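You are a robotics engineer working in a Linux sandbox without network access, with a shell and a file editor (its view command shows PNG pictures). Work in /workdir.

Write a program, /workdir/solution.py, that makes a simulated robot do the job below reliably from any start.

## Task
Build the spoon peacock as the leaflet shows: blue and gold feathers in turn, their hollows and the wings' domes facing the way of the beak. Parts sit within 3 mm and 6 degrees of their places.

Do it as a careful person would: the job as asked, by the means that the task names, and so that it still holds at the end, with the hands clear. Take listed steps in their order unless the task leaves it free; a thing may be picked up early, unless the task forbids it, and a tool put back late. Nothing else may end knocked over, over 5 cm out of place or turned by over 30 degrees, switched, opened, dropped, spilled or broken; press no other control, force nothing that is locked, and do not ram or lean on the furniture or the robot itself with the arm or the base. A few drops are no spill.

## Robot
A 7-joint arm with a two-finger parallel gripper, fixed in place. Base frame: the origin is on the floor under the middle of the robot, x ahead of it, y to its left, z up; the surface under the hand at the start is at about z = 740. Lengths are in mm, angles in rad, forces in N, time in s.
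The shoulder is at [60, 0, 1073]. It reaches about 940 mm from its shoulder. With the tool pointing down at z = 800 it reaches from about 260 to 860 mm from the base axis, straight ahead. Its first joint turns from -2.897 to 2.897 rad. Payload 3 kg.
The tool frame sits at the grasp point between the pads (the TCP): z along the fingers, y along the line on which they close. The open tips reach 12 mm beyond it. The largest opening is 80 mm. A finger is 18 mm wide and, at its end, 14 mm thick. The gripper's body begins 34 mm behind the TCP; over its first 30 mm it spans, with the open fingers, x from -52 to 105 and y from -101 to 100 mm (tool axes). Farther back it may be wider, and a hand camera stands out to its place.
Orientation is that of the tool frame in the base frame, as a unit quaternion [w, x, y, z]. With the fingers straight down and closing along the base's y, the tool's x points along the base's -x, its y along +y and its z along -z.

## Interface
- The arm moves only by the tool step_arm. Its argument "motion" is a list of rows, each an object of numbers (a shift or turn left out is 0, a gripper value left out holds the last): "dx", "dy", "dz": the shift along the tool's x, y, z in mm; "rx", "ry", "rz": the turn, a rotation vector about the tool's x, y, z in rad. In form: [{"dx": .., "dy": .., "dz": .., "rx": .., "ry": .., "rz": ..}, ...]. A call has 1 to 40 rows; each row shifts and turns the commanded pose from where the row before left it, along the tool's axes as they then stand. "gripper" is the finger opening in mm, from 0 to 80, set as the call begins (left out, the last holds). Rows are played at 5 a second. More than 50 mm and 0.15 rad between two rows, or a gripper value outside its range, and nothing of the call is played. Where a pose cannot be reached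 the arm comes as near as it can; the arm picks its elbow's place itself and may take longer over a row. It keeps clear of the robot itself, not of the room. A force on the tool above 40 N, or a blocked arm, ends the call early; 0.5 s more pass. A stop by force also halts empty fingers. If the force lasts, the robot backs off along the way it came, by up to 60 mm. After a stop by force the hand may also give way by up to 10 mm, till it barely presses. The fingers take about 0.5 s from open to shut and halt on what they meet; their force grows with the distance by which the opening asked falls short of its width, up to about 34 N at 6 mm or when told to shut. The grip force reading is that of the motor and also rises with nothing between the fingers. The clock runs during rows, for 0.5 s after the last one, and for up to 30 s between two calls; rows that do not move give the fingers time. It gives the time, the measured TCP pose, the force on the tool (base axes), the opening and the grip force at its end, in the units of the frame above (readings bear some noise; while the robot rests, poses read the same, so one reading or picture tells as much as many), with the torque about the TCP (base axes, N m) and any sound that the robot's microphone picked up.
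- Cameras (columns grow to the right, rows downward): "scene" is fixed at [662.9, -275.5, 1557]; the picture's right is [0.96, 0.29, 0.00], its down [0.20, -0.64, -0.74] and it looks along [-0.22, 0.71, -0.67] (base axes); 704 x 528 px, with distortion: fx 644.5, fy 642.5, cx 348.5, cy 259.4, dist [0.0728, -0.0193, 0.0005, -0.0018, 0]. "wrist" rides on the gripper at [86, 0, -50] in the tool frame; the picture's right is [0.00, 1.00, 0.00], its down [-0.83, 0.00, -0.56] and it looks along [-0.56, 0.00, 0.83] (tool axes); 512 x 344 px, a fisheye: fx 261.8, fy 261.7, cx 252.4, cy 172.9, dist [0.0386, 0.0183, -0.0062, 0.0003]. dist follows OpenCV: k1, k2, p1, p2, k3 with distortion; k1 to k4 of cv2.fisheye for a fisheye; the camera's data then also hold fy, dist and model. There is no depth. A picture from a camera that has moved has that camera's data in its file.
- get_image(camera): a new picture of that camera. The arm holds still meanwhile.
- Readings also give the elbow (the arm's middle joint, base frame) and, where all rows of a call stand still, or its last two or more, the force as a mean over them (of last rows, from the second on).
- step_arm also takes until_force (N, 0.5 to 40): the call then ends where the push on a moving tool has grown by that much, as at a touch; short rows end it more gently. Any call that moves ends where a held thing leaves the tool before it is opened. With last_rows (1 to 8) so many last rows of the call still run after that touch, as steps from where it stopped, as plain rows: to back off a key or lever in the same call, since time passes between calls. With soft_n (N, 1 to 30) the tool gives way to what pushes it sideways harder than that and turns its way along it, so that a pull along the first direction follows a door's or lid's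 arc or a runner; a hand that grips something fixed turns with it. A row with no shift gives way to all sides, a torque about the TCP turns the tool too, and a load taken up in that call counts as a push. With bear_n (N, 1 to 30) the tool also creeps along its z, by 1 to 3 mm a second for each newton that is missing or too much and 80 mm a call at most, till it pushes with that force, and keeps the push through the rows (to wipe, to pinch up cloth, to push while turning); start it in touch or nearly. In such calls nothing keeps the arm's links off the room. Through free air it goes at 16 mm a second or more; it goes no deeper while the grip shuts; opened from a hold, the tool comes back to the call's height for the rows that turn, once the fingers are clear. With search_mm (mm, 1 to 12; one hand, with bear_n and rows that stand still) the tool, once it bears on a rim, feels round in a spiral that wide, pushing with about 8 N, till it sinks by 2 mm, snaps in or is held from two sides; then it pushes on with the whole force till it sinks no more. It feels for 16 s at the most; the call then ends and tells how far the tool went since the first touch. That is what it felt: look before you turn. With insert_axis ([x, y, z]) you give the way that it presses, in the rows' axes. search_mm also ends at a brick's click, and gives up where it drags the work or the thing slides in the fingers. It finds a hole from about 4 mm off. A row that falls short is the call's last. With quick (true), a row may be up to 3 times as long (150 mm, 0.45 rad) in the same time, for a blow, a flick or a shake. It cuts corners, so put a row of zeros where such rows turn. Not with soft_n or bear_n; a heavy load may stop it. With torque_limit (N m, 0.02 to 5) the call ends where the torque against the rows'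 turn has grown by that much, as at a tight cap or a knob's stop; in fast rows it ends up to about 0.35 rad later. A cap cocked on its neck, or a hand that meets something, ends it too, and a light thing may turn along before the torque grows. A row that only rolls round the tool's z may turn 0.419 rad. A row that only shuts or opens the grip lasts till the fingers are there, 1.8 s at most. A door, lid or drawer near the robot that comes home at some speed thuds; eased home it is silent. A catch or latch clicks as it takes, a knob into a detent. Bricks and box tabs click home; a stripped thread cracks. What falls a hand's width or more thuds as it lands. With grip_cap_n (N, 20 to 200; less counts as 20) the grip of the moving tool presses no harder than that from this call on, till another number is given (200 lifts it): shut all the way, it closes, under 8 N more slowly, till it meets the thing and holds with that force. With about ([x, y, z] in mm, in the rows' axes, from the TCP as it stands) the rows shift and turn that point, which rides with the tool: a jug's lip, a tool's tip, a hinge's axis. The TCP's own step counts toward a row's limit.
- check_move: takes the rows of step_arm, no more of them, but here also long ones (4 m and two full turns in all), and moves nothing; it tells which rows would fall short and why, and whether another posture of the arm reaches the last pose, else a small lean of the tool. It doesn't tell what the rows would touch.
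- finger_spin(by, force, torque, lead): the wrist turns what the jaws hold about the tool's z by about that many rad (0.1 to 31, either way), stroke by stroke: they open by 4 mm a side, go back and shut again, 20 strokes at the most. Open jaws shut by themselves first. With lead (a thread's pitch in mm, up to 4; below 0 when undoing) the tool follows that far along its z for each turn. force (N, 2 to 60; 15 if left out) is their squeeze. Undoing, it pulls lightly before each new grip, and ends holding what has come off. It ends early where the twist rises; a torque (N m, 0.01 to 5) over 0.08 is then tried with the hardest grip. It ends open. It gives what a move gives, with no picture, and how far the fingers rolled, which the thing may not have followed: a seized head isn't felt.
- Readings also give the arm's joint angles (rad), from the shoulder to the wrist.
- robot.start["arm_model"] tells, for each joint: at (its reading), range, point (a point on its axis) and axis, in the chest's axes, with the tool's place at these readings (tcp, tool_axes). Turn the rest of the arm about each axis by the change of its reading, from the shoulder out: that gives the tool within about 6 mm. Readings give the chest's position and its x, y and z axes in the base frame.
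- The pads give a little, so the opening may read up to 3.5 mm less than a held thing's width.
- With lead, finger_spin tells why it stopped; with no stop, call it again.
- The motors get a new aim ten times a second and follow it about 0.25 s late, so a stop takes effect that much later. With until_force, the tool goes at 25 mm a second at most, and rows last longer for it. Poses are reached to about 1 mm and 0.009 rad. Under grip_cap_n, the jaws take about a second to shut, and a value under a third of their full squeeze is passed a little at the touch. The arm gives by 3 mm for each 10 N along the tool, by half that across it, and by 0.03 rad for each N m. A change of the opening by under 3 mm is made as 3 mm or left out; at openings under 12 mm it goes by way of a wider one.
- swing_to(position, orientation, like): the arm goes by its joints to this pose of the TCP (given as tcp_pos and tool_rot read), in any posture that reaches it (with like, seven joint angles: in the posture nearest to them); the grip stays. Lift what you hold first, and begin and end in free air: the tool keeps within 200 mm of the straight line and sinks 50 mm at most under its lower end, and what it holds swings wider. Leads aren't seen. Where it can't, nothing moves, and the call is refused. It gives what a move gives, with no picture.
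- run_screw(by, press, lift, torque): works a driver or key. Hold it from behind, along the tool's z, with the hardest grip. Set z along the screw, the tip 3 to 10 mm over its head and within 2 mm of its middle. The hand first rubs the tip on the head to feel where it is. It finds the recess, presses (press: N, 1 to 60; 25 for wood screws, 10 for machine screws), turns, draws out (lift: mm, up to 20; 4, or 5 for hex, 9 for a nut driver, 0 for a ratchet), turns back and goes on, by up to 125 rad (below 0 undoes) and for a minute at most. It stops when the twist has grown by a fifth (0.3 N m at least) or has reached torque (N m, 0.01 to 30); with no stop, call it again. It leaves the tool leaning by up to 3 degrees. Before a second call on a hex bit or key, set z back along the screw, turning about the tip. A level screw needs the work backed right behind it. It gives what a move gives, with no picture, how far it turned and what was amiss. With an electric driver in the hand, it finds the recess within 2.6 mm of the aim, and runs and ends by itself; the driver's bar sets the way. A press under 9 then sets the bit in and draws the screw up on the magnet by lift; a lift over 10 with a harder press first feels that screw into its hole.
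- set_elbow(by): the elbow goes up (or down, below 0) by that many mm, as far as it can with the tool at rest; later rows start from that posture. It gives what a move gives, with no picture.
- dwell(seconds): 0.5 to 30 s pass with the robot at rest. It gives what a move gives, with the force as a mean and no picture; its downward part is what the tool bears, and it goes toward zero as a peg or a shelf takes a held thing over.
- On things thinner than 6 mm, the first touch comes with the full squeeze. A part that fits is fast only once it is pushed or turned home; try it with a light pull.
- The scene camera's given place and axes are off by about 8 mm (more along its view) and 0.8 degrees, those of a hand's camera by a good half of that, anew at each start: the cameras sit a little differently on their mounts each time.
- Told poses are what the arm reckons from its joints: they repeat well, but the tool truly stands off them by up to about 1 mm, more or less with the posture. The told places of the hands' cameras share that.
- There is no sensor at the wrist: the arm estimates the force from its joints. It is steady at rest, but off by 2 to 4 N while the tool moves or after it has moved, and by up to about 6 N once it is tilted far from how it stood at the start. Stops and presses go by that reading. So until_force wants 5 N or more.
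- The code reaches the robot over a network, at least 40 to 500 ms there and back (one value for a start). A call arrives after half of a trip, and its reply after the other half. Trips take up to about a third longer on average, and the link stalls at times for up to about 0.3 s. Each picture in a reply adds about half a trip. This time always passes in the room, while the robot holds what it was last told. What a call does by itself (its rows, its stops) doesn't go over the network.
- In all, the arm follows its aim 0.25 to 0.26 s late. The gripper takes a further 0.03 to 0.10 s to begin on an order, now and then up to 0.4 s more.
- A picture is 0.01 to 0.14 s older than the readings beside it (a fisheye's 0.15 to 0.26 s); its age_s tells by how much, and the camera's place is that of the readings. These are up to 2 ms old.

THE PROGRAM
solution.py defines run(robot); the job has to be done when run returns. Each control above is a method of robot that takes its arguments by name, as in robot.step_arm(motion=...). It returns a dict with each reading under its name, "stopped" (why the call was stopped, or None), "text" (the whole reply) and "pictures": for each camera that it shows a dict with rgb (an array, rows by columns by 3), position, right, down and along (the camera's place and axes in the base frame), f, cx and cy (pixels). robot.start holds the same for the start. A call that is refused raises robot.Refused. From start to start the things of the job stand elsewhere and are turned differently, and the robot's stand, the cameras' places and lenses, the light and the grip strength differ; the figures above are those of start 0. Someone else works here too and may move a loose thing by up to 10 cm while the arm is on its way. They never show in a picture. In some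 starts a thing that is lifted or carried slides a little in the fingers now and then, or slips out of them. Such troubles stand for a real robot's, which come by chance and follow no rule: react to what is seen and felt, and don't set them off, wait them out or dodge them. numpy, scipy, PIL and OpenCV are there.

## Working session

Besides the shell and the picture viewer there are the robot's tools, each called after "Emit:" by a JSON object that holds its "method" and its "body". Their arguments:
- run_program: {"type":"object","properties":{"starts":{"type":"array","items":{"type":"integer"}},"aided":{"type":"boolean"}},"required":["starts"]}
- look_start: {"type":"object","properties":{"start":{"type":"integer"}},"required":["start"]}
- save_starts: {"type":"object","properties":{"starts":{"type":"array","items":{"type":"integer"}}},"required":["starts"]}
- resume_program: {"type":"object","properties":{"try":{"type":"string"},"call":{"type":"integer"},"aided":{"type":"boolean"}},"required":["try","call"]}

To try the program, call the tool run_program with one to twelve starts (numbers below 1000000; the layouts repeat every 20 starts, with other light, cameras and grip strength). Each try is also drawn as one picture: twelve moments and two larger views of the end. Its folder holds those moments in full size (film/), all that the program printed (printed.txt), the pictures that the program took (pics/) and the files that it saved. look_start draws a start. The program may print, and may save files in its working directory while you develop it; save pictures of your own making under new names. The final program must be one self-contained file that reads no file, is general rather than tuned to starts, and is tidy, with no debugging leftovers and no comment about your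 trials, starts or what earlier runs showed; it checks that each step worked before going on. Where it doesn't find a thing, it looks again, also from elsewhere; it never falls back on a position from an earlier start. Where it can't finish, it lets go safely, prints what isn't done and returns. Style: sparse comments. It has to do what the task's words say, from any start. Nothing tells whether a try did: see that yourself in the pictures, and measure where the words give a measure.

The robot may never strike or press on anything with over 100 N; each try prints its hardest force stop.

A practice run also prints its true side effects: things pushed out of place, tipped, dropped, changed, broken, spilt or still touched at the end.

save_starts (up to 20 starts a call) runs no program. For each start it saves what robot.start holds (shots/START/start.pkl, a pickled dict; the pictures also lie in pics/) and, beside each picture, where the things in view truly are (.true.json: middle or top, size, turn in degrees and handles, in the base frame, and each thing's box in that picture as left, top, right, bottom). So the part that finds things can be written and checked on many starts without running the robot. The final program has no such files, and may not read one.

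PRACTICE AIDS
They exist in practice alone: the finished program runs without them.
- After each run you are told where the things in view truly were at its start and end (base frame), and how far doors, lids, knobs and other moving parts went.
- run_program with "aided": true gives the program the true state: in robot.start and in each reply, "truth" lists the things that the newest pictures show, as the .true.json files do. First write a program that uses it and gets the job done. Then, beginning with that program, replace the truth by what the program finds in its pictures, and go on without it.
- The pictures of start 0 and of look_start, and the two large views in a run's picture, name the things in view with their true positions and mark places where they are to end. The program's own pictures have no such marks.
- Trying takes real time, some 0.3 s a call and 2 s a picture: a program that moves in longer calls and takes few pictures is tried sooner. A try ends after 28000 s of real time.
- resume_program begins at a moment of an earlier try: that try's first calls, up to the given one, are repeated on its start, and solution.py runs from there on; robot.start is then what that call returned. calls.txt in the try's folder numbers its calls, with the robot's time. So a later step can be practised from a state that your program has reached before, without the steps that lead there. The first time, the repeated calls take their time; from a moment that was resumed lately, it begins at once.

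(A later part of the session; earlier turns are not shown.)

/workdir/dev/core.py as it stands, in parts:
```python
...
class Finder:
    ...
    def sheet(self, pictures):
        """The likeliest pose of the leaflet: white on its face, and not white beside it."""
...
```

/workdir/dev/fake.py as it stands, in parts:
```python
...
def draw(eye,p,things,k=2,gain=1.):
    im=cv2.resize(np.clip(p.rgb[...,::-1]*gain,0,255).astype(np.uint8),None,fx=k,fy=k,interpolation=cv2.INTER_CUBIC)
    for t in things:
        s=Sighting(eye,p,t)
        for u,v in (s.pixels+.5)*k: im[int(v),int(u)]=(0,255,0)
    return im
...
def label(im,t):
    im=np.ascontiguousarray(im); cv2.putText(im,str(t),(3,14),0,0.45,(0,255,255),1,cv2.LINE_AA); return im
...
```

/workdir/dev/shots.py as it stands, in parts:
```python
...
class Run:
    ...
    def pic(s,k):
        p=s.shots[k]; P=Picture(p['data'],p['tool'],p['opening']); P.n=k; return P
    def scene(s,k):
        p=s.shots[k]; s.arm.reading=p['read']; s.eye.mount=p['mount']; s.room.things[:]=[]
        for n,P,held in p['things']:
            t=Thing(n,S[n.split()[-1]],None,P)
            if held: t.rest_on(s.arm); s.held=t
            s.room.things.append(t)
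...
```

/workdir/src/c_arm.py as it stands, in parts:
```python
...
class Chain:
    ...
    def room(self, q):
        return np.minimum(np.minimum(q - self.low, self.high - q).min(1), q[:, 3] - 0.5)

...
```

Emit:
{"method": "run_program", "body": {"starts": [40,41,42,43,44,45,46,47,48,49,50,52], "aided": true}}

```text
start 40: the program ran to its end; ended at 985 s after 526 calls; force stops 0; side effects: none; picture: runs/024_start40/film.png
truly, at the start (base frame, mm): peacock plinth middle [395.0, 388.0, 780.0], turned -53.0 degrees; tail fan middle [695.0, 269.0, 803.0], turned -45.0 degrees; blue feather middle [201.0, 720.0, 812.0], turned -41.0 degrees; gold feather middle [167.0, 643.0, 812.0], turned -41.0 degrees; blue feather middle [239.0, 687.0, 812.0], turned -41.0 degrees; gold feather middle [205.0, 610.0, 812.0], turned -41.0 degrees; blue feather middle [276.0, 654.0, 812.0], turned -41.0 degrees; gold feather middle [243.0, 577.0, 812.0], turned -41.0 degrees; blue feather middle [314.0, 621.0, 812.0], turned -41.0 degrees; leg tube middle [631.0, 242.0, 777.0], turned -45.0 degrees; leg tube middle [666.0, 206.0, 777.0], turned -45.0 degrees; peacock body middle [604.0, 334.0, 795.0], turned -45.0 degrees; wing middle [507.0, 253.0, 785.0], turned -45.0 degrees; wing middle [546.0, 214.0, 785.0], turned -45.0 degrees; peacock neck middle [812.0, 304.0, 747.0], turned 104.0 degrees; crest middle [584.0, 181.0, 769.0], turned -45.0 degrees
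truly, at the end (base frame, mm): peacock plinth middle [377.0, 407.0, 780.0], turned -51.0 degrees; tail fan middle [407.0, 430.0, 821.0], turned -51.0 degrees; blue feather middle [357.0, 497.0, 867.0], turned -51.0 degrees; gold feather middle [370.0, 480.0, 890.0], turned -51.0 degrees; blue feather middle [462.0, 365.0, 864.0], turned -51.0 degrees; gold feather middle [449.0, 382.0, 887.0], turned -51.0 degrees; blue feather middle [388.0, 458.0, 905.0], turned -51.0 degrees; gold feather middle [413.0, 432.0, 910.0], turned -51.0 degrees; blue feather middle [432.0, 403.0, 903.0], turned -51.0 degrees; leg tube middle [357.0, 406.0, 785.0], turned -51.0 degrees; leg tube middle [372.0, 387.0, 785.0], turned -52.0 degrees; peacock body middle [364.0, 397.0, 837.0], turned -52.0 degrees; wing middle [419.0, 556.0, 745.0], turned -84.0 degrees; wing middle [399.0, 363.0, 880.0], turned -52.0 degrees; peacock neck middle [812.0, 304.0, 747.0], turned 104.0 degrees; crest middle [586.0, 181.0, 769.0], turned -45.0 degrees
the tube seems to have slid in the fingers
the wing did not go in
the wing did not go in
the wing seems to have slid in the fingers
the wing slipped out of the fingers
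the wing slipped out of the fingers
no grip suits the wing
no grip suits the wing
no grip suits the wing
no grip suits the wing
no grip suits the wing
no grip suits the wing
no grip suits the wing
no grip suits the wing
no grip suits the wing
no grip suits the wing
no grip suits the wing
no grip suits the wing
no grip suits the wing
no grip suits the wing
seated 12 real 1133 pictures 178

start 41: the program ran to its end; ended at 1744 s after 1061 calls; force stops 0; side effects: none; picture: runs/024_start41/film.png
truly, at the start (base frame, mm): peacock plinth middle [571.0, -95.0, 780.0], turned 28.0 degrees; tail fan middle [598.0, -374.0, 803.0], turned -88.0 degrees; blue feather middle [498.0, 217.0, 812.0], turned -60.0 degrees; gold feather middle [441.0, 155.0, 812.0], turned -60.0 degrees; blue feather middle [523.0, 174.0, 812.0], turned -60.0 degrees; gold feather middle [466.0, 112.0, 812.0], turned -60.0 degrees; blue feather middle [548.0, 131.0, 812.0], turned -60.0 degrees; gold feather middle [492.0, 69.0, 812.0], turned -60.0 degrees; blue feather middle [573.0, 87.0, 812.0], turned -60.0 degrees; leg tube middle [533.0, -351.0, 777.0], turned -88.0 degrees; leg tube middle [534.0, -401.0, 777.0], turned -88.0 degrees; peacock body middle [575.0, -264.0, 795.0], turned -88.0 degrees; wing middle [449.0, -258.0, 785.0], turned -88.0 degrees; wing middle [451.0, -313.0, 785.0], turned -88.0 degrees; peacock neck middle [361.0, -124.0, 747.0], turned 123.0 degrees; crest middle [457.0, -363.0, 769.0], turned -88.0 degrees
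truly, at the end (base frame, mm): peacock plinth middle [571.0, -95.0, 780.0], turned -92.0 degrees; tail fan middle [609.0, -97.0, 821.0], turned -92.0 degrees; blue feather middle [614.0, -12.0, 865.0], turned -92.0 degrees; gold feather middle [614.0, -34.0, 888.0], turned -92.0 degrees; blue feather middle [608.0, -181.0, 865.0], turned -92.0 degrees; gold feather middle [610.0, -160.0, 888.0], turned -92.0 degrees; blue feather middle [613.0, -62.0, 904.0], turned -92.0 degrees; gold feather middle [614.0, -97.0, 910.0], turned -92.0 degrees; blue feather middle [610.0, -132.0, 904.0], turned -92.0 degrees; peacock body middle [554.0, -95.0, 837.0], turned -92.0 degrees; wing middle [561.0, -47.0, 880.0], turned -93.0 degrees; wing middle [559.0, -143.0, 880.0], turned -90.0 degrees; peacock neck middle [517.0, -94.0, 904.0], turned -92.0 degrees; crest middle [461.0, -363.0, 769.0], turned -88.0 degrees; parts block middle [529.0, -330.0, 765.0], turned -88.0 degrees; leaflet middle [793.0, -75.0, 873.0], turned -92.0 degrees
the neck did not go in
the fingers did not get hold of the crest
the fingers did not get hold of the crest
the fingers did not get hold of the crest
the fingers did not get hold of the crest
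the fingers did not get hold of the crest
the fingers did not get hold of the crest
the fingers did not get hold of the crest
the fingers did not get hold of the crest
the fingers did not get hold of the crest
the fingers did not get hold of the crest
the fingers did not get hold of the crest
the fingers did not get hold of the crest
the fingers did not get hold of the crest
the fingers did not get hold of the crest
the fingers did not get hold of the crest
the fingers did not get hold of the crest
the fingers did not get hold of the crest
the fingers did not get hold of the crest
the fingers did not get hold of the crest
the fingers did not get hold of the crest
seated 14 real 1677 pictures 381

start 42: the program ran to its end; ended at 2097 s after 1062 calls; force stops 0; side effects: none; picture: runs/024_start42/film.png
truly, at the start (base frame, mm): peacock plinth middle [586.0, 64.0, 780.0], turned -98.0 degrees; tail fan middle [568.0, -289.0, 803.0], turned -104.0 degrees; blue feather middle [661.0, 331.0, 812.0], turned -105.0 degrees; gold feather middle [577.0, 327.0, 812.0], turned -105.0 degrees; blue feather middle [648.0, 283.0, 812.0], turned -105.0 degrees; gold feather middle [564.0, 279.0, 812.0], turned -105.0 degrees; blue feather middle [636.0, 235.0, 812.0], turned -105.0 degrees; gold feather middle [552.0, 231.0, 812.0], turned -105.0 degrees; blue feather middle [623.0, 186.0, 812.0], turned -105.0 degrees; leg tube middle [511.0, -248.0, 777.0], turned -104.0 degrees; leg tube middle [499.0, -297.0, 777.0], turned -104.0 degrees; peacock body middle [576.0, -177.0, 795.0], turned -104.0 degrees; wing middle [457.0, -136.0, 785.0], turned -104.0 degrees; wing middle [443.0, -190.0, 785.0], turned -104.0 degrees; peacock neck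 middle [353.0, 14.0, 747.0], turned -83.0 degrees; crest middle [435.0, -239.0, 769.0], turned -104.0 degrees
truly, at the end (base frame, mm): peacock plinth middle [586.0, 24.0, 780.0], turned -96.0 degrees; tail fan middle [624.0, 20.0, 821.0], turned -96.0 degrees; blue feather middle [637.0, 104.0, 865.0], turned -96.0 degrees; gold feather middle [634.0, 82.0, 888.0], turned -96.0 degrees; blue feather middle [618.0, -64.0, 865.0], turned -96.0 degrees; gold feather middle [620.0, -43.0, 888.0], turned -96.0 degrees; blue feather middle [631.0, 55.0, 904.0], turned -96.0 degrees; gold feather middle [628.0, 20.0, 910.0], turned -96.0 degrees; blue feather middle [623.0, -15.0, 904.0], turned -96.0 degrees; peacock body middle [571.0, 25.0, 837.0], turned -96.0 degrees; wing middle [582.0, 72.0, 880.0], turned -96.0 degrees; wing middle [572.0, -23.0, 880.0], turned -95.0 degrees; peacock neck middle [535.0, 29.0, 905.0], turned -96.0 degrees; crest middle [435.0, -239.0, 769.0], turned -104.0 degrees; parts block middle [510.0, -228.0, 765.0], turned -104.0 degrees
the gold feather seems to have slid in the fingers
no clear way was found
no clear way was found
the neck did not go in
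the fingers did not get hold of the crest
the fingers did not get hold of the crest
the fingers did not get hold of the crest
the fingers did not get hold of the crest
the fingers did not get hold of the crest
the fingers did not get hold of the crest
the fingers did not get hold of the crest
the fingers did not get hold of the crest
the fingers did not get hold of the crest
the fingers did not get hold of the crest
the fingers did not get hold of the crest
the fingers did not get hold of the crest
the fingers did not get hold of the crest
the fingers did not get hold of the crest
the fingers did not get hold of the crest
the fingers did not get hold of the crest
the fingers did not get hold of the crest
the fingers did not get hold of the crest
the fingers did not get hold of the crest
the fingers did not get hold of the crest
seated 14 real 1843 pictures 385

start 43: the program ran to its end; ended at 131 s after 51 calls; force stops 0; side effects: none; picture: runs/024_start43/film.png
truly, at the start (base frame, mm): peacock plinth middle [539.0, 323.0, 780.0], turned 156.0 degrees; tail fan middle [776.0, 90.0, 803.0], turned -48.0 degrees; blue feather middle [416.0, 631.0, 812.0], turned -72.0 degrees; gold feather middle [348.0, 582.0, 812.0], turned -72.0 degrees; blue feather middle [431.0, 583.0, 812.0], turned -72.0 degrees; gold feather middle [363.0, 535.0, 812.0], turned -72.0 degrees; blue feather middle [447.0, 535.0, 812.0], turned -72.0 degrees; gold feather middle [378.0, 487.0, 812.0], turned -72.0 degrees; blue feather middle [462.0, 488.0, 812.0], turned -72.0 degrees; leg tube middle [711.0, 64.0, 777.0], turned -48.0 degrees; leg tube middle [744.0, 27.0, 777.0], turned -48.0 degrees; peacock body middle [687.0, 158.0, 795.0], turned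 -48.0 degrees; wing middle [587.0, 81.0, 785.0], turned -48.0 degrees; wing middle [624.0, 40.0, 785.0], turned -48.0 degrees; peacock neck middle [699.0, 308.0, 747.0], turned 174.0 degrees; crest middle [662.0, 6.0, 769.0], turned -48.0 degrees
truly, at the end (base frame, mm): peacock plinth middle [539.0, 323.0, 780.0], turned 156.0 degrees; tail fan middle [776.0, 90.0, 803.0], turned -48.0 degrees; blue feather middle [416.0, 631.0, 812.0], turned -72.0 degrees; gold feather middle [348.0, 582.0, 812.0], turned -72.0 degrees; blue feather middle [431.0, 583.0, 812.0], turned -72.0 degrees; gold feather middle [363.0, 535.0, 812.0], turned -72.0 degrees; blue feather middle [447.0, 535.0, 812.0], turned -72.0 degrees; gold feather middle [378.0, 487.0, 812.0], turned -72.0 degrees; blue feather middle [462.0, 488.0, 812.0], turned -72.0 degrees; leg tube middle [711.0, 64.0, 777.0], turned -48.0 degrees; leg tube middle [744.0, 27.0, 777.0], turned -48.0 degrees; peacock body middle [687.0, 158.0, 795.0], turned -48.0 degrees; wing middle [587.0, 81.0, 785.0], turned -48.0 degrees; wing middle [624.0, 40.0, 785.0], turned -48.0 degrees; peacock neck middle [699.0, 308.0, 747.0], turned 174.0 degrees; crest middle [662.0, 6.0, 769.0], turned -48.0 degrees
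no clear way was found
mpt
    self.take_stock()
    ~~~~~~~~~~~~~~~^^
  File "solution.py", line 1283, in take_stock
    self.find(part, pictures)
    ~~~~~~~~~^^^^^^^^^^^^^^^^
  File "solution.py", line 1837, in find2
    if part.kind in ('fan','body','neck'): raise ValueError('lost')
                                           ^^^^^^^^^^^^^^^^^^^^^^^^
ValueError: lost

seated 0 real 162 pictures 24

start 44: the program ran to its end; ended at 132 s after 55 calls; force stops 0; side effects: none; picture: runs/024_start44/film.png
truly, at the start (base frame, mm): peacock plinth middle [421.0, 546.0, 780.0], turned 17.0 degrees; tail fan middle [678.0, 270.0, 803.0], turned -51.0 degrees; blue feather middle [158.0, 559.0, 812.0], turned -32.0 degrees; gold feather middle [137.0, 478.0, 812.0], turned -32.0 degrees; blue feather middle [201.0, 533.0, 812.0], turned -32.0 degrees; gold feather middle [180.0, 452.0, 812.0], turned -32.0 degrees; blue feather middle [243.0, 507.0, 812.0], turned -32.0 degrees; gold feather middle [223.0, 426.0, 812.0], turned -32.0 degrees; blue feather middle [286.0, 481.0, 812.0], turned -32.0 degrees; leg tube middle [612.0, 248.0, 777.0], turned -51.0 degrees; leg tube middle [643.0, 209.0, 777.0], turned -51.0 degrees; peacock body middle [593.0, 342.0, 795.0], turned -51.0 degrees; wing middle [489.0, 271.0, 785.0], turned -51.0 degrees; wing middle [524.0, 228.0, 785.0], turned -51.0 degrees; peacock neck middle [336.0, 366.0, 747.0], turned -173.0 degrees; crest middle [559.0, 193.0, 769.0], turned -51.0 degrees
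truly, at the end (base frame, mm): peacock plinth middle [421.0, 546.0, 780.0], turned 17.0 degrees; tail fan middle [678.0, 270.0, 803.0], turned -51.0 degrees; blue feather middle [158.0, 559.0, 812.0], turned -32.0 degrees; gold feather middle [137.0, 478.0, 812.0], turned -32.0 degrees; blue feather middle [201.0, 533.0, 812.0], turned -32.0 degrees; gold feather middle [180.0, 452.0, 812.0], turned -32.0 degrees; blue feather middle [243.0, 507.0, 812.0], turned -32.0 degrees; gold feather middle [223.0, 426.0, 812.0], turned -32.0 degrees; blue feather middle [286.0, 481.0, 812.0], turned -32.0 degrees; leg tube middle [612.0, 248.0, 777.0], turned -51.0 degrees; leg tube middle [643.0, 209.0, 777.0], turned -51.0 degrees; peacock body middle [593.0, 342.0, 795.0], turned -51.0 degrees; wing middle [489.0, 271.0, 785.0], turned -51.0 degrees; wing middle [524.0, 228.0, 785.0], turned -51.0 degrees; peacock neck middle [336.0, 366.0, 747.0], turned -173.0 degrees; crest middle [559.0, 193.0, 769.0], turned -51.0 degrees
no clear way was found
mpt
    self.take_stock()
    ~~~~~~~~~~~~~~~^^
  File "solution.py", line 1283, in take_stock
    self.find(part, pictures)
    ~~~~~~~~~^^^^^^^^^^^^^^^^
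  File "solution.py", line 1837, in find2
    if part.kind in ('fan','body','neck'): raise ValueError('lost')
                                           ^^^^^^^^^^^^^^^^^^^^^^^^
ValueError: lost

seated 0 real 152 pictures 24

start 45: the program ran to its end; ended at 526 s after 323 calls; force stops 0; side effects: none; picture: runs/024_start45/film.png
truly, at the start (base frame, mm): peacock plinth middle [583.0, -132.0, 780.0], turned 140.0 degrees; tail fan middle [587.0, -429.0, 803.0], turned -69.0 degrees; blue feather middle [517.0, 216.0, 812.0], turned -65.0 degrees; gold feather middle [455.0, 160.0, 812.0], turned -65.0 degrees; blue feather middle [538.0, 171.0, 812.0], turned -65.0 degrees; gold feather middle [476.0, 115.0, 812.0], turned -65.0 degrees; blue feather middle [559.0, 126.0, 812.0], turned -65.0 degrees; gold feather middle [497.0, 69.0, 812.0], turned -65.0 degrees; blue feather middle [580.0, 80.0, 812.0], turned -65.0 degrees; leg tube middle [518.0, -429.0, 777.0], turned -69.0 degrees; leg tube middle [535.0, -475.0, 777.0], turned -69.0 degrees; peacock body middle [529.0, -333.0, 795.0], turned -69.0 degrees; wing middle [409.0, -368.0, 785.0], turned -69.0 degrees; wing middle [428.0, -420.0, 785.0], turned -69.0 degrees; peacock neck middle [410.0, -222.0, 747.0], turned -60.0 degrees; crest middle [450.0, -465.0, 769.0], turned -69.0 degrees
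truly, at the end (base frame, mm): peacock plinth middle [584.0, -132.0, 780.0], turned -110.0 degrees; tail fan middle [620.0, -145.0, 821.0], turned -111.0 degrees; blue feather middle [652.0, -67.0, 865.0], turned -111.0 degrees; gold feather middle [645.0, -87.0, 888.0], turned -111.0 degrees; blue feather middle [592.0, -225.0, 865.0], turned -111.0 degrees; gold feather middle [601.0, -205.0, 889.0], turned -111.0 degrees; blue feather middle [635.0, -113.0, 904.0], turned -111.0 degrees; gold feather middle [624.0, -147.0, 910.0], turned -111.0 degrees; blue feather middle [610.0, -179.0, 904.0], turned -111.0 degrees; leg tube middle [549.0, -390.0, 766.0], turned 167.0 degrees; leg tube middle [535.0, -475.0, 777.0], turned -69.0 degrees; peacock body middle [529.0, -333.0, 795.0], turned -69.0 degrees; wing middle [409.0, -368.0, 785.0], turned -69.0 degrees; wing middle [428.0, -420.0, 785.0], turned -69.0 degrees; peacock neck middle [410.0, -222.0, 747.0], turned -60.0 degrees; crest middle [451.0, -465.0, 769.0], turned -69.0 degrees
the tube slipped out of the fingers
the tube slipped out of the fingers
no grip suits the tube
no grip suits the tube
no grip suits the tube
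no grip suits the tube
no grip suits the tube
no grip suits the tube
no grip suits the tube
no grip suits the tube
no grip suits the tube
no grip suits the tube
no grip suits the tube
no grip suits the tube
no grip suits the tube
no grip suits the tube
no grip suits the tube
no grip suits the tube
no grip suits the tube
no grip suits the tube
seated 8 real 615 pictures 111

start 46: the program ran to its end; ended at 1213 s after 591 calls; force stops 0; side effects: none; picture: runs/024_start46/film.png
truly, at the start (base frame, mm): peacock plinth middle [507.0, 480.0, 780.0], turned 86.0 degrees; tail fan middle [728.0, 308.0, 803.0], turned -22.0 degrees; blue feather middle [195.0, 538.0, 812.0], turned -39.0 degrees; gold feather middle [164.0, 460.0, 812.0], turned -39.0 degrees; blue feather middle [234.0, 506.0, 812.0], turned -39.0 degrees; gold feather middle [203.0, 428.0, 812.0], turned -39.0 degrees; blue feather middle [273.0, 475.0, 812.0], turned -39.0 degrees; gold feather middle [242.0, 397.0, 812.0], turned -39.0 degrees; blue feather middle [312.0, 443.0, 812.0], turned -39.0 degrees; leg tube middle [680.0, 257.0, 777.0], turned -22.0 degrees; leg tube middle [727.0, 239.0, 777.0], turned -22.0 degrees; peacock body middle [618.0, 330.0, 795.0], turned -22.0 degrees; wing middle [562.0, 218.0, 785.0], turned -22.0 degrees; wing middle [614.0, 197.0, 785.0], turned -22.0 degrees; peacock neck middle [388.0, 144.0, 747.0], turned 47.0 degrees; crest middle [662.0, 183.0, 769.0], turned -22.0 degrees
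truly, at the end (base frame, mm): peacock plinth middle [507.0, 480.0, 780.0], turned -55.0 degrees; tail fan middle [538.0, 502.0, 821.0], turned -55.0 degrees; blue feather middle [491.0, 573.0, 864.0], turned -55.0 degrees; gold feather middle [503.0, 556.0, 888.0], turned -55.0 degrees; blue feather middle [588.0, 435.0, 866.0], turned -55.0 degrees; gold feather middle [575.0, 453.0, 889.0], turned -55.0 degrees; blue feather middle [520.0, 534.0, 904.0], turned -55.0 degrees; gold feather middle [542.0, 506.0, 910.0], turned -55.0 degrees; blue feather middle [559.0, 476.0, 904.0], turned -55.0 degrees; leg tube middle [487.0, 481.0, 785.0], turned -55.0 degrees; leg tube middle [500.0, 461.0, 785.0], turned -56.0 degrees; peacock body middle [494.0, 471.0, 837.0], turned -54.0 degrees; wing middle [471.0, 513.0, 880.0], turned -54.0 degrees; wing middle [527.0, 436.0, 880.0], turned -53.0 degrees; peacock neck middle [350.0, 284.0, 747.0], turned -16.0 degrees; crest middle [662.0, 184.0, 769.0], turned -22.0 degrees
the fan did not go in
a pose is out of reach
a pose is out of reach
a pose is out of reach
the body seems to have slid in the fingers
the plinth is not where it was
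the plinth is not where it was
the plinth is not where it was
the neck did not go in
the neck slipped out of the fingers
no grip suits the neck
no grip suits the neck
no grip suits the neck
no grip suits the neck
no grip suits the neck
no grip suits the neck
no grip suits the neck
no grip suits the neck
no grip suits the neck
no grip suits the neck
no grip suits the neck
no grip suits the neck
no grip suits the neck
no grip suits the neck
no grip suits the neck
seated 13 real 1352 pictures 207

start 47: the program ran to its end; ended at 1280 s after 726 calls; force stops 0; side effects: none; picture: runs/024_start47/film.png
truly, at the start (base frame, mm): peacock plinth middle [604.0, 356.0, 780.0], turned -69.0 degrees; tail fan middle [885.0, 270.0, 803.0], turned -28.0 degrees; blue feather middle [380.0, 667.0, 812.0], turned -36.0 degrees; gold feather middle [353.0, 588.0, 812.0], turned -36.0 degrees; blue feather middle [420.0, 638.0, 812.0], turned -36.0 degrees; gold feather middle [394.0, 559.0, 812.0], turned -36.0 degrees; blue feather middle [461.0, 609.0, 812.0], turned -36.0 degrees; gold feather middle [434.0, 529.0, 812.0], turned -36.0 degrees; blue feather middle [501.0, 580.0, 812.0], turned -36.0 degrees; leg tube middle [833.0, 225.0, 777.0], turned -28.0 degrees; leg tube middle [877.0, 201.0, 777.0], turned -28.0 degrees; peacock body middle [779.0, 304.0, 795.0], turned -28.0 degrees; wing middle [711.0, 198.0, 785.0], turned -28.0 degrees; wing middle [760.0, 172.0, 785.0], turned -28.0 degrees; peacock neck middle [594.0, 186.0, 747.0], turned -129.0 degrees; crest middle [806.0, 153.0, 769.0], turned -28.0 degrees
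truly, at the end (base frame, mm): peacock plinth middle [565.0, 337.0, 780.0], turned -67.0 degrees; tail fan middle [600.0, 352.0, 821.0], turned -67.0 degrees; blue feather middle [570.0, 430.0, 866.0], turned -67.0 degrees; gold feather middle [579.0, 410.0, 889.0], turned -67.0 degrees; blue feather middle [635.0, 274.0, 864.0], turned -67.0 degrees; gold feather middle [628.0, 294.0, 888.0], turned -67.0 degrees; blue feather middle [590.0, 384.0, 904.0], turned -67.0 degrees; gold feather middle [604.0, 352.0, 910.0], turned -67.0 degrees; blue feather middle [616.0, 320.0, 904.0], turned -67.0 degrees; leg tube middle [546.0, 342.0, 785.0], turned -67.0 degrees; leg tube middle [555.0, 320.0, 785.0], turned -70.0 degrees; peacock body middle [550.0, 331.0, 837.0], turned -67.0 degrees; wing middle [538.0, 377.0, 880.0], turned -67.0 degrees; wing middle [575.0, 290.0, 880.0], turned -67.0 degrees; peacock neck middle [359.0, 595.0, 794.0], turned 144.0 degrees; crest middle [806.0, 153.0, 769.0], turned -28.0 degrees
the blue feather seems to have slid in the fingers
the blue feather is not where it was put
the blue feather did not go in
the blue feather did not go in
the blue feather did not go in
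the blue feather slipped out of the fingers
the blue feather did not go in
the neck slipped out of the fingers
the neck was not found
no grip suits the neck
no grip suits the neck
no grip suits the neck
no grip suits the neck
no grip suits the neck
no grip suits the neck
no grip suits the neck
no grip suits the neck
no grip suits the neck
no grip suits the neck
no grip suits the neck
no grip suits the neck
no grip suits the neck
no grip suits the neck
no grip suits the neck
no grip suits the neck
no grip suits the neck
seated 13 real 1376 pictures 248

start 48: the program ran to its end; ended at 1998 s after 1027 calls; force stops 0; side effects: none; picture: runs/024_start48/film.png
truly, at the start (base frame, mm): peacock plinth middle [598.0, 406.0, 780.0], turned -108.0 degrees; tail fan middle [810.0, 235.0, 803.0], turned -53.0 degrees; blue feather middle [397.0, 607.0, 812.0], turned -73.0 degrees; gold feather middle [327.0, 560.0, 812.0], turned -73.0 degrees; blue feather middle [411.0, 559.0, 812.0], turned -73.0 degrees; gold feather middle [342.0, 512.0, 812.0], turned -73.0 degrees; blue feather middle [426.0, 512.0, 812.0], turned -73.0 degrees; gold feather middle [357.0, 464.0, 812.0], turned -73.0 degrees; blue feather middle [440.0, 464.0, 812.0], turned -73.0 degrees; leg tube middle [743.0, 215.0, 777.0], turned -53.0 degrees; leg tube middle [773.0, 176.0, 777.0], turned -53.0 degrees; peacock body middle [728.0, 310.0, 795.0], turned -53.0 degrees; wing middle [622.0, 243.0, 785.0], turned -53.0 degrees; wing middle [655.0, 199.0, 785.0], turned -53.0 degrees; peacock neck middle [533.0, 100.0, 747.0], turned -72.0 degrees; crest middle [689.0, 162.0, 769.0], turned -53.0 degrees
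truly, at the end (base frame, mm): peacock plinth middle [598.0, 426.0, 780.0], turned -47.0 degrees; tail fan middle [626.0, 452.0, 821.0], turned -47.0 degrees; blue feather middle [570.0, 516.0, 865.0], turned -46.0 degrees; gold feather middle [585.0, 500.0, 889.0], turned -46.0 degrees; blue feather middle [686.0, 392.0, 865.0], turned -47.0 degrees; gold feather middle [671.0, 409.0, 888.0], turned -47.0 degrees; blue feather middle [604.0, 480.0, 904.0], turned -47.0 degrees; gold feather middle [629.0, 455.0, 910.0], turned -47.0 degrees; blue feather middle [653.0, 429.0, 904.0], turned -47.0 degrees; peacock body middle [586.0, 415.0, 837.0], turned -47.0 degrees; wing middle [558.0, 454.0, 880.0], turned -47.0 degrees; wing middle [624.0, 385.0, 880.0], turned -46.0 degrees; peacock neck middle [560.0, 391.0, 905.0], turned -47.0 degrees; crest middle [689.0, 162.0, 769.0], turned -53.0 degrees; parts block middle [727.0, 228.0, 765.0], turned -53.0 degrees
the fingers did not get hold of the crest
the fingers did not get hold of the crest
the fingers did not get hold of the crest
the fingers did not get hold of the crest
the fingers did not get hold of the crest
the fingers did not get hold of the crest
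the fingers did not get hold of the crest
the fingers did not get hold of the crest
the fingers did not get hold of the crest
the fingers did not get hold of the crest
the fingers did not get hold of the crest
the fingers did not get hold of the crest
the fingers did not get hold of the crest
the fingers did not get hold of the crest
the fingers did not get hold of the crest
the fingers did not get hold of the crest
the fingers did not get hold of the crest
the fingers did not get hold of the crest
the fingers did not get hold of the crest
the fingers did not get hold of the crest
seated 14 real 1779 pictures 370

start 49: the program ran to its end; ended at 705 s after 366 calls; force stops 0; side effects: none; picture: runs/024_start49/film.png
truly, at the start (base frame, mm): peacock plinth middle [625.0, 107.0, 780.0], turned -109.0 degrees; tail fan middle [562.0, -430.0, 803.0], turned -98.0 degrees; blue feather middle [402.0, 163.0, 812.0], turned -53.0 degrees; gold feather middle [353.0, 95.0, 812.0], turned -53.0 degrees; blue feather middle [432.0, 123.0, 812.0], turned -53.0 degrees; gold feather middle [383.0, 55.0, 812.0], turned -53.0 degrees; blue feather middle [462.0, 83.0, 812.0], turned -53.0 degrees; gold feather middle [413.0, 15.0, 812.0], turned -53.0 degrees; blue feather middle [492.0, 43.0, 812.0], turned -53.0 degrees; leg tube middle [501.0, -396.0, 777.0], turned -98.0 degrees; leg tube middle [494.0, -446.0, 777.0], turned -98.0 degrees; peacock body middle [557.0, -318.0, 795.0], turned -98.0 degrees; wing middle [434.0, -291.0, 785.0], turned -98.0 degrees; wing middle [426.0, -346.0, 785.0], turned -98.0 degrees; peacock neck middle [339.0, -436.0, 747.0], turned -145.0 degrees; crest middle [424.0, -396.0, 769.0], turned -98.0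 degrees
truly, at the end (base frame, mm): peacock plinth middle [623.0, 122.0, 780.0], turned -104.0 degrees; tail fan middle [646.0, 54.0, 796.0], turned -103.0 degrees; blue feather middle [402.0, 163.0, 812.0], turned -53.0 degrees; gold feather middle [353.0, 95.0, 812.0], turned -53.0 degrees; blue feather middle [432.0, 123.0, 812.0], turned -53.0 degrees; gold feather middle [383.0, 55.0, 812.0], turned -53.0 degrees; blue feather middle [462.0, 83.0, 812.0], turned -53.0 degrees; gold feather middle [413.0, 15.0, 812.0], turned -53.0 degrees; blue feather middle [492.0, 43.0, 812.0], turned -53.0 degrees; leg tube middle [630.0, -74.0, 777.0], turned -90.0 degrees; leg tube middle [626.0, -123.0, 777.0], turned -82.0 degrees; peacock body middle [680.0, -2.0, 795.0], turned -93.0 degrees; wing middle [555.0, 13.0, 785.0], turned -93.0 degrees; wing middle [553.0, -42.0, 785.0], turned -93.0 degrees; peacock neck middle [339.0, -436.0, 747.0], turned -146.0 degrees; crest middle [556.0, -92.0, 769.0], turned -93.0 degrees
the plinth is not where it was
the fan seems to have slid in the fingers
the fan did not go in
the fan did not go in
the fan did not go in
the fan did not go in
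the fan is not where it was put
the fan was not found
mpt
    self.take_stock()
    ~~~~~~~~~~~~~~~^^
  File "solution.py", line 1283, in take_stock
    self.find(part, pictures)
    ~~~~~~~~~^^^^^^^^^^^^^^^^
  File "solution.py", line 1837, in find2
    if part.kind in ('fan','body','neck'): raise ValueError('lost')
                                           ^^^^^^^^^^^^^^^^^^^^^^^^
ValueError: lost

seated 0 real 996 pictures 136

start 50: the program ran to its end; ended at 119 s after 58 calls; force stops 0; side effects: none; picture: runs/024_start50/film.png
truly, at the start (base frame, mm): peacock plinth middle [307.0, 387.0, 780.0], turned -109.0 degrees; tail fan middle [538.0, 209.0, 803.0], turned -46.0 degrees; blue feather middle [217.0, 711.0, 812.0], turned -52.0 degrees; gold feather middle [170.0, 642.0, 812.0], turned -52.0 degrees; blue feather middle [248.0, 672.0, 812.0], turned -52.0 degrees; gold feather middle [201.0, 603.0, 812.0], turned -52.0 degrees; blue feather middle [279.0, 633.0, 812.0], turned -52.0 degrees; gold feather middle [232.0, 563.0, 812.0], turned -52.0 degrees; blue feather middle [310.0, 593.0, 812.0], turned -52.0 degrees; leg tube middle [474.0, 181.0, 777.0], turned -46.0 degrees; leg tube middle [509.0, 145.0, 777.0], turned -46.0 degrees; peacock body middle [447.0, 273.0, 795.0], turned -46.0 degrees; wing middle [350.0, 193.0, 785.0], turned -46.0 degrees; wing middle [389.0, 153.0, 785.0], turned -46.0 degrees; peacock neck middle [716.0, 202.0, 747.0], turned 154.0 degrees; crest middle [427.0, 121.0, 769.0], turned -46.0 degrees
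truly, at the end (base frame, mm): peacock plinth middle [307.0, 387.0, 780.0], turned -109.0 degrees; tail fan middle [538.0, 209.0, 803.0], turned -46.0 degrees; blue feather middle [217.0, 711.0, 812.0], turned -52.0 degrees; gold feather middle [170.0, 642.0, 812.0], turned -52.0 degrees; blue feather middle [248.0, 672.0, 812.0], turned -52.0 degrees; gold feather middle [201.0, 603.0, 812.0], turned -52.0 degrees; blue feather middle [279.0, 633.0, 812.0], turned -52.0 degrees; gold feather middle [232.0, 563.0, 812.0], turned -52.0 degrees; blue feather middle [310.0, 593.0, 812.0], turned -52.0 degrees; leg tube middle [474.0, 181.0, 777.0], turned -46.0 degrees; leg tube middle [509.0, 145.0, 777.0], turned -46.0 degrees; peacock body middle [447.0, 273.0, 795.0], turned -46.0 degrees; wing middle [350.0, 193.0, 785.0], turned -46.0 degrees; wing middle [389.0, 153.0, 785.0], turned -46.0 degrees; peacock neck middle [716.0, 202.0, 747.0], turned 154.0 degrees; crest middle [427.0, 121.0, 769.0], turned -46.0 degrees
the arm does not get to its goal
mpt
    self.take_stock()
    ~~~~~~~~~~~~~~~^^
  File "solution.py", line 1283, in take_stock
    self.find(part, pictures)
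    ~~~~~~~~~^^^^^^^^^^^^^^^^
  File "solution.py", line 1837, in find2
    if part.kind in ('fan','body','neck'): raise ValueError('lost')
                                           ^^^^^^^^^^^^^^^^^^^^^^^^
ValueError: lost

seated 0 real 144 pictures 24

start 52: the program ran to its end; ended at 1925 s after 1048 calls; force stops 0; side effects: none; picture: runs/024_start52/film.png
truly, at the start (base frame, mm): peacock plinth middle [415.0, -124.0, 780.0], turned -59.0 degrees; tail fan middle [528.0, -427.0, 803.0], turned -80.0 degrees; blue feather middle [596.0, 206.0, 812.0], turned -96.0 degrees; gold feather middle [514.0, 189.0, 812.0], turned -96.0 degrees; blue feather middle [591.0, 156.0, 812.0], turned -96.0 degrees; gold feather middle [509.0, 140.0, 812.0], turned -96.0 degrees; blue feather middle [586.0, 106.0, 812.0], turned -96.0 degrees; gold feather middle [504.0, 90.0, 812.0], turned -96.0 degrees; blue feather middle [580.0, 56.0, 812.0], turned -96.0 degrees; leg tube middle [459.0, -413.0, 777.0], turned -80.0 degrees; leg tube middle [468.0, -463.0, 777.0], turned -80.0 degrees; peacock body middle [489.0, -322.0, 795.0], turned -80.0 degrees; wing middle [364.0, -334.0, 785.0], turned -80.0 degrees; wing middle [373.0, -388.0, 785.0], turned -80.0 degrees; peacock neck middle [547.0, -187.0, 747.0], turned 44.0 degrees; crest middle [387.0, -437.0, 769.0], turned -80.0 degrees
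truly, at the end (base frame, mm): peacock plinth middle [476.0, -65.0, 780.0], turned -122.0 degrees; tail fan middle [508.0, -85.0, 821.0], turned -122.0 degrees; blue feather middle [555.0, -14.0, 865.0], turned -122.0 degrees; gold feather middle [543.0, -32.0, 888.0], turned -122.0 degrees; gold feather middle [477.0, -140.0, 888.0], turned -122.0 degrees; blue feather middle [529.0, -56.0, 904.0], turned -122.0 degrees; gold feather middle [512.0, -87.0, 910.0], turned -122.0 degrees; blue feather middle [492.0, -115.0, 904.0], turned -122.0 degrees; peacock body middle [462.0, -56.0, 837.0], turned -122.0 degrees; wing middle [493.0, -19.0, 880.0], turned -122.0 degrees; peacock neck middle [431.0, -37.0, 905.0], turned -122.0 degrees; crest middle [384.0, -437.0, 769.0], turned -80.0 degrees; parts block middle [449.0, -395.0, 765.0], turned -80.0 degrees; leaflet middle [774.0, -266.0, 873.0], turned -73.0 degrees
the fingers did not get hold of the crest
the fingers did not get hold of the crest
the fingers did not get hold of the crest
the fingers did not get hold of the crest
the fingers did not get hold of the crest
the fingers did not get hold of the crest
the fingers did not get hold of the crest
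the fingers did not get hold of the crest
the fingers did not get hold of the crest
the fingers did not get hold of the crest
the fingers did not get hold of the crest
the fingers did not get hold of the crest
the fingers did not get hold of the crest
the fingers did not get hold of the crest
the fingers did not get hold of the crest
the fingers did not get hold of the crest
the fingers did not get hold of the crest
the fingers did not get hold of the crest
the fingers did not get hold of the crest
the fingers did not get hold of the crest
seated 14 real 1768 pictures 372
```

```bash
cd /workdir; cp -r src /tmp/src_024; grep -n -m1 -B12 "hold of the crest" runs/024_start48/log.txt | cut -c1-230; for s in 43 44 50; do echo == $s; grep -v "^ \|^Trace\|^$\|^During" runs/024_start$s/log.txt | head -0; grep " c[0-9]" runs/024_start$s/log.txt | cut -c1-250 | tail -14; done
```

```text
340- 886.9 c470    fit [156] plinth 0.63 [ 0.1  0.3 -0.   0.  -0.  -0.1] body 0.58 [-0.1 -0.2 -0.3 -1.1 -0.2 -0.2]
341- 886.9 c470      at [ 0.  -1.1  0.6  1.7  0.3  0.1] F [ 0.  -1.4  7.4]
342- 892.1 c473    [0. 0. 0. 0. 0. 0.] q [ 0.8  0.2 -0.1  2.1  0.1  0.5 -0.2] F [ 1.  -1.1  0.3]
343- 892.1 c473 study neck
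344- 898.6 c477     study 0.37
345- 898.6 c477    [ 0.1 -0.2  0.4  1.8 -0.3 -0.1] truth [  0.3 -50.6 167.3] off [ 0.3 -0.3 -0. ] tilt 2 vs 1.8
346- 898.6 c477 plan crest 
347- 898.6 c477    grip 0 to neck [ 0. -4. 87.  0.  0.  0.]
348- 898.6 c477 take crest 
349- 904.0 c480    fit [159] block 0.76 [ 0.3 -0.7 -0.  -0.   0.1  0.2] crest 0.63 [ 0.  -0.2  0.  -1.4  0.1 -0.1]
350- 906.6 c482    fit [159, 160] block 0.75 [-0.2  0.3  0.1 -0.   0.1 -0. ] crest 0.64 [ 0.  -0.3 -0.  -1.5  0.   0.1]
351- 910.7 c484    creep [0.  0.2 0. ] [ 0.2  0.3 -0.6]
352: 915.6 c487 TROUBLE Moved the fingers did not get hold of the crest ['advance', 'pick', 'take2', 'take'] [688.8 162.2 815.2]
== 43
   0.0 c0 survey
  24.2 c15 calibrate
  58.4 c31 find neck 
  71.6 c37    lying 15 [678.1 287.3 744. ] 0.73 [-1.  -0.1  0. ] truth [-152.6  -51.6    8.3] off [ 0.4  0.5 -0.5] tilt 88 vs 87.3
  71.6 c37    lying 18 [1148.1 -247.7  744. ] 0.0 [0. 0. 1.] truth [-152.6  -51.6    8.3] off [699. 320. 696.] tilt 88 vs 0.0
  84.3 c41    lying 18 [ 933.1 -337.7  744. ] 0.0 [0. 0. 1.] truth [-152.6  -51.6    8.3] off [699. 320. 696.] tilt 88 vs 0.0
  92.0 c45    lying 20 [1008.1 -170.2  744. ] 0.55 [ 1.  -0.1  0. ] truth [-152.6  -51.6    8.3] off [ -59.3 -508.3   99.9] tilt 88 vs 87.9
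 105.9 c47    lying 22 [762.3 702.8 739.3] 0.64 [-1.  -0.2  0. ] truth [-152.6  -51.6    8.3] off [  72.3 -293.9  240.7] tilt 88 vs 87.8
 114.9 c50    ! None ["out of reach, approached as far as the arm can: row 3 (row 3: the arm would meet the robot's body; short by 25.0 mm and 0.122 rad)"] F [0.7, 1.6, 0.1] open 80.1
 118.5 c50 NOT FOUND neck no clear way was found [{'name': 'peacock neck', 'centre': [699.0, 308.0, 747.0], 'size': [16.0, 36.0, 102.0], 'yaw': 174.0, 'tilt': 88, 'foot_top_z': [736.0, 759.0]}]
 118.5 c50 find neck 
 118.5 c51    ! None ["out of reach, approached as far as the arm can: row 29 (row 29: the arm would meet the robot's body; short by 18.0 mm and 0.087 rad)"] F [-0.4, -0.4, -2.2] open 80.1
 131.1 c51 NOT FOUND neck no clear way was found [{'name': 'peacock neck', 'centre': [699.0, 308.0, 747.0], 'size': [16.0, 36.0, 102.0], 'yaw': 174.0, 'tilt': 88, 'foot_top_z': [736.0, 759.0]}]
 131.1 c51 Traceback (most recent call last):
== 44
  59.4 c31 find neck 
  71.3 c37    lying 15 [321.6 339.5 744. ] 0.75 [-1.  -0.2  0. ] truth [-133.1 -147.9    8.1] off [ 1.7 -0.6 -0. ] tilt 88 vs 88.2
  85.8 c42    lying 18 [ 961.6 -320.5  744. ] 0.48 [ 1.  -0.2  0. ] truth [-133.1 -147.9    8.1] off [-193.2 -956.2    7.6] tilt 88 vs 88.9
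  93.4 c46    lying 20 [1051.6 -145.5  744. ] 0.0 [0. 0. 1.] truth [-133.1 -147.9    8.1] off [336. 378. 696.] tilt 88 vs 0.0
  93.4 c46    lying 22 [1081.6 -320.5  744. ] 0.0 [0. 0. 1.] truth [-133.1 -147.9    8.1] off [336. 378. 696.] tilt 88 vs 0.0
 103.1 c49    lying 22 [772.1 696.2 739.3] 0.74 [ 1.  -0.2  0. ] truth [-133.1 -147.9    8.1] off [ -93.8 -514.3  126. ] tilt 88 vs 87.5
 112.4 c52    ! None ["out of reach, approached as far as the arm can: row 3 (row 3: the arm would meet the robot's body; short by 17.0 mm and 0.087 rad)"] F [-0.1, 1.0, -1.5] open 80.0
 116.0 c52 NOT FOUND neck no clear way was found [{'name': 'peacock neck', 'centre': [336.0, 366.0, 747.0], 'size': [16.0, 36.0, 102.0], 'yaw': -173.0, 'tilt': 88, 'foot_top_z': [736.0, 759.0]}]
 116.0 c52 find neck 
 116.0 c53    ! None ["out of reach, approached as far as the arm can: row 35 (row 35: the arm would meet the robot's body; short by 24.0 mm and 0.105 rad)"] F [1.9, 1.6, -0.6] open 80.0
 128.4 c54    ! None ["out of reach, approached as far as the arm can: row 6 (row 6: the arm would meet the robot's body; short by 17.0 mm and 0.087 rad)"] F [0.0, 1.6, -1.1] open 80.0
 131.2 c55    ! None ["out of reach, approached as far as the arm can: row 1 (row 1: the arm would meet the robot's body; short by 22.0 mm and 0.122 rad)"] F [0.2, 1.6, -1.0] open 80.0
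 132.1 c55 NOT FOUND neck the arm does not get to its goal [{'name': 'peacock neck', 'centre': [336.0, 366.0, 747.0], 'size': [16.0, 36.0, 102.0], 'yaw': -173.0, 'tilt': 88, 'foot_top_z': [736.0, 759.0]}]
 132.1 c55 Traceback (most recent call last):
== 50
  79.9 c44    lying 18 [ 833.4 -281.6  744. ] 0.0 [0. 0. 1.] truth [ 41.6 447.    7.4] off [716. 214. 696.] tilt 88 vs 0.0
  88.0 c48    lying 21 [1030.9 -281.6  744. ] 0.0 [0. 0. 1.] truth [ 41.6 447.    7.4] off [716. 214. 696.] tilt 88 vs 0.0
  88.0 c48    lying 23 [1105.9 -211.6  744. ] 0.0 [0. 0. 1.] truth [ 41.6 447.    7.4] off [716. 214. 696.] tilt 88 vs 0.0
 108.8 c51    drift [ 1.   0.8  0.1  0.   0.1 -0.2]
 108.8 c53    ! None ["out of reach, approached as far as the arm can: row 1 (row 1: the arm would meet the robot's body; short by 23.0 mm and 0.105 rad)"] F [1.5, -0.3, 1.4] open 80.1
 109.8 c54    ! None ["out of reach, approached as far as the arm can: row 1 (row 1: the arm would meet the robot's body; short by 24.0 mm and 0.122 rad)"] F [1.6, -0.2, 1.5] open 80.1
 110.6 c55    ! None ["out of reach, approached as far as the arm can: row 1 (row 1: the arm would meet the robot's body; short by 24.0 mm and 0.122 rad)"] F [1.7, -0.1, 1.4] open 80.1
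 111.4 c55 NOT FOUND neck the arm does not get to its goal [{'name': 'peacock neck', 'centre': [716.0, 202.0, 747.0], 'size': [16.0, 36.0, 102.0], 'yaw': 154.0, 'tilt': 88, 'foot_top_z': [736.0, 759.0]}]
 111.4 c55 find neck 
 111.4 c56    ! None ["out of reach, approached as far as the arm can: row 28 (row 28: the arm would meet the robot's body; short by 17.0 mm and 0.087 rad)"] F [1.1, -2.7, 0.4] open 80.1
 117.7 c57    ! None ["out of reach, approached as far as the arm can: row 1 (row 1: the arm would meet the robot's body; short by 27.0 mm and 0.122 rad)"] F [1.1, -1.8, -0.2] open 80.1
 118.5 c58    ! None ["out of reach, approached as far as the arm can: row 1 (row 1: the arm would meet the robot's body; short by 27.0 mm and 0.122 rad)"] F [0.3, -1.1, 0.2] open 80.1
 119.4 c58 NOT FOUND neck the arm does not get to its goal [{'name': 'peacock neck', 'centre': [716.0, 202.0, 747.0], 'size': [16.0, 36.0, 102.0], 'yaw': 154.0, 'tilt': 88, 'foot_top_z': [736.0, 759.0]}]
 119.4 c58 Traceback (most recent call last):
```

```bash
cd /workdir && grep " c[0-9]" runs/024_start49/log.txt | cut -c1-230 | head -48
```

```text
   0.0 c0 survey
  22.6 c15 calibrate
  58.6 c31 find neck 
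  74.6 c37    lying 15 [ 336.8 -466.8  744. ] 0.78 [-1.  -0.1  0.1] truth [606.1 -94.8   7.2] off [ 0.7  1.  -0.6] tilt 88 vs 87.1
  74.6 c37    [ 336.7 -384.6  743.5   51.8   78.1  -65.4] truth [606.1 -94.8   7.2] off [ 0.7  1.  -0.6] tilt 88 vs 87.1
  74.6 c37 set_plinth
  74.6 c37 study plinth
 104.4 c41     study 0.68
 104.4 c41     truth [-0.5  0.2 40. ] off [-0.5  0.2 -0. ] tilt 0 vs 0.1
 104.4 c41    [ 624.8  106.6  740.     0.    -0.1 -108.9]
 104.4 c41 plan fan 
 104.4 c41    grip 0 to plinth [ 0. 38. 68.  0.  0.  0.]
 104.4 c41 take fan 
 110.5 c44    fit [20] block 0.83 [ 0.  -0.3  0.1  0.   0.   0. ] fan 0.60 [-0.1  0.   0.2 -0.  -0.1  0. ]
 112.5 c46    fit [20, 21] block 0.80 [ 0.2 -0.1  0.   0.   0.   0. ] fan 0.62 [-0.1  0.   0.1  0.  -0.1  0. ]
 116.2 c48    creep [ 0.8 -0.2  0.1] [0.1 0.5 0. ]
 117.6 c49    open 7.7 err [ 0.1  0.   0.2 -0.   0.1  0. ] q [-0.7  0.7 -0.1  1.8  0.1  0.7 -2.2] F [1.3 0.4 5.3]
 120.3 c51    fit [22] block 0.84 [ 0.1  0.1 -0.1  0.  -0.   0. ]
 120.3 c51 insert fan  
 125.2 c53    fit [23] plinth 0.27 [ 2.  -3.3  0.  -0.   0.   1.1]
 125.2 c53 TROUBLE Moved the plinth is not where it was ['advance', 'insert', 'refit2', 'refit'] [660.7  94.8 902.1]
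 125.2 c53 survey
 154.7 c68 find neck 
 170.9 c70    drift [-0.8  0.1 -0.9  0.3  0.1 -0.2]
 181.3 c75    lying 31 [ 351.2 -452.6  747.6] 0.36 [ 1.  -0.2  0. ] truth [ 611.  -134.9    6.8] off [-1.2 13.  40.7] tilt 88 vs 87.2
 199.2 c81    lying 34 [ 336.8 -466.8  744. ] 0.72 [-1.  -0.2  0. ] truth [ 611.  -134.9    6.8] off [ 1.1  0.6 -2.4] tilt 88 vs 88.1
 222.7 c87    lying 37 [449.3 220.7 744. ] 0.41 [-1.  -0.1  0.1] truth [ 611.  -134.9    6.8] off [  83.1 -706.9 -134. ] tilt 88 vs 87.1
 239.4 c94    lying 40 [686.8 368.2 744. ] 0.0 [-1.  -0.1  0.1] truth [ 611.  -134.9    6.8] off [ 0.7  1.  -0.6] tilt 88 vs 87.1
 266.2 c101    lying 43 [ 184.3 -456.8  744. ] 0.32 [-1.  -0.1  0. ] truth [ 611.  -134.9    6.8] off [  12.7 -109.5  -87.1] tilt 88 vs 88.0
 283.7 c104    lying 46 [185.9 185.5 739.3] 0.58 [-1.  -0.1  0. ] truth [ 611.  -134.9    6.8] off [   4.5 -179.4 -559.1] tilt 88 vs 88.1
 283.7 c104    lying 47 [942.7 -85.2 739.3] 0.0 [-1.  -0.1  0.1] truth [ 611.  -134.9    6.8] off [ 0.7  1.  -0.6] tilt 88 vs 87.1
 289.6 c106    lying 47 [250.6 -22.3 739.3] 0.62 [ 1.  -0.2  0. ] truth [ 611.  -134.9    6.8] off [ -55.8 -136.8  462.8] tilt 88 vs 87.8
 294.0 c108    lying 48 [212.1 132.5 739.3] 0.54 [-1.  -0.   0.1] truth [ 611.  -134.9    6.8] off [ -26.4 -125.7 -543.4] tilt 88 vs 86.6
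 302.3 c110    lying 49 [  86.1 -234.1  739.3] 0.37 [-1.  -0.1  0. ] truth [ 611.  -134.9    6.8] off [ -20.5   85.6 -315.4] tilt 88 vs 87.9
 302.3 c110    [ 338.  -386.2  744.5   51.7   79.9  -66.7] truth [ 611.  -134.9    6.8] off [ 1.1  0.6 -2.4] tilt 88 vs 88.1
 302.3 c110 plan fan 
 302.3 c110    grip 12 to plinth [ 0. 38. 68.  0.  0.  0.]
 302.3 c110 insert fan  
 314.7 c113    fit [50] plinth 0.62 [ 0.1  0.8  0.1 -0.  -0.  -0. ]
 314.7 c113      at [ 0.3 -0.4 57.1  0.1  0.1 -0.1] F [-2.1  0.9  0.7]
 314.7 c113     fit_held 14.76
 314.7 c113 TROUBLE Trouble the fan seems to have slid in the fingers ['advance', 'insert'] [660.2 111.5 903.6]
 314.7 c113 inspect fan
 324.9 c119     fit_held 16.28
 324.9 c119    fit ['c'] fan 0.70 [-0.1 -0.  -0.1  0.  -0.   0. ]
 324.9 c119    truth [289.5 159.1 150.6] off [-0.3  0.1 -1. ] tilt 24 vs 29.4 open 7.4 vs grip [ 4.   0.2 16.   0.2  0.6 -0.2]
 324.9 c119 plan fan 
 324.9 c119    grip 12 to plinth [ 0. 38. 68.  0.  0.  0.]
```

```bash
cd /workdir/dev && cat > show.py <<'E'
from shots import *
r=Run(sys.argv[1]); ims=[]
for k in map(int,sys.argv[2:]):
    r.scene(k); ims.append(label(draw(r.eye,r.pic(k),r.room.things,1),k))
sheet(ims,3,'../v/a.png')
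E
python show.py 024_start49 21 22 23 24 25 26; sed -n 45,56p ../runs/024_start49/calls.txt | cut -c1-200; python - <<'E'
from shots import *
r=Run('024_start49')
for k in (21,22,23,24,25,26,27): print(k,r.shots[k]['read']['force'],[(t['name'],t['centre']) for t in r.shots[k]['truth'] if t['name'] in('parts block','peacock body','tail fan','peacock plinth')])
E
```

```text
45 112.5 s step_arm
46 112.7 s get_image
47 114.7 s step_arm
48 116.2 s step_arm
49 117.6 s step_arm
50 120.3 s step_arm
51 120.4 s get_image
52 125.2 s step_arm
53 125.4 s get_image
54 128.0 s step_arm
55 130.9 s step_arm
56 131.0 s get_image
21 [0.5, 1.7, 3.1] [('peacock plinth', [625.0, 107.0, 780.0]), ('tail fan', [562.0, -430.0, 803.0]), ('peacock body', [557.0, -318.0, 795.0])]
22 [0.4, 1.7, -0.3] [('peacock plinth', [625.0, 107.0, 780.0]), ('tail fan', [562.0, -430.0, 826.0]), ('peacock body', [557.0, -318.0, 795.0])]
23 [-0.1, 1.1, -0.7] [('peacock plinth', [624.0, 121.0, 780.0]), ('tail fan', [659.0, 89.0, 864.0]), ('peacock body', [679.0, -1.0, 795.0])]
24 [0.5, -0.9, -0.1] [('peacock plinth', [624.0, 121.0, 780.0]), ('tail fan', [459.0, 196.0, 1107.0]), ('peacock body', [679.0, -1.0, 795.0])]
25 [0.6, 0.6, 0.6] [('peacock plinth', [624.0, 121.0, 780.0]), ('tail fan', [495.0, -60.0, 1107.0]), ('peacock body', [679.0, -1.0, 795.0])]
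26 [1.5, 1.1, -0.7] [('peacock plinth', [624.0, 121.0, 780.0]), ('tail fan', [399.0, -300.0, 1107.0]), ('peacock body', [679.0, -1.0, 795.0])]
27 [1.6, 1.6, 0.3] [('peacock plinth', [624.0, 121.0, 780.0]), ('tail fan', [196.0, -459.0, 1106.0]), ('peacock body', [679.0, -1.0, 795.0])]
```

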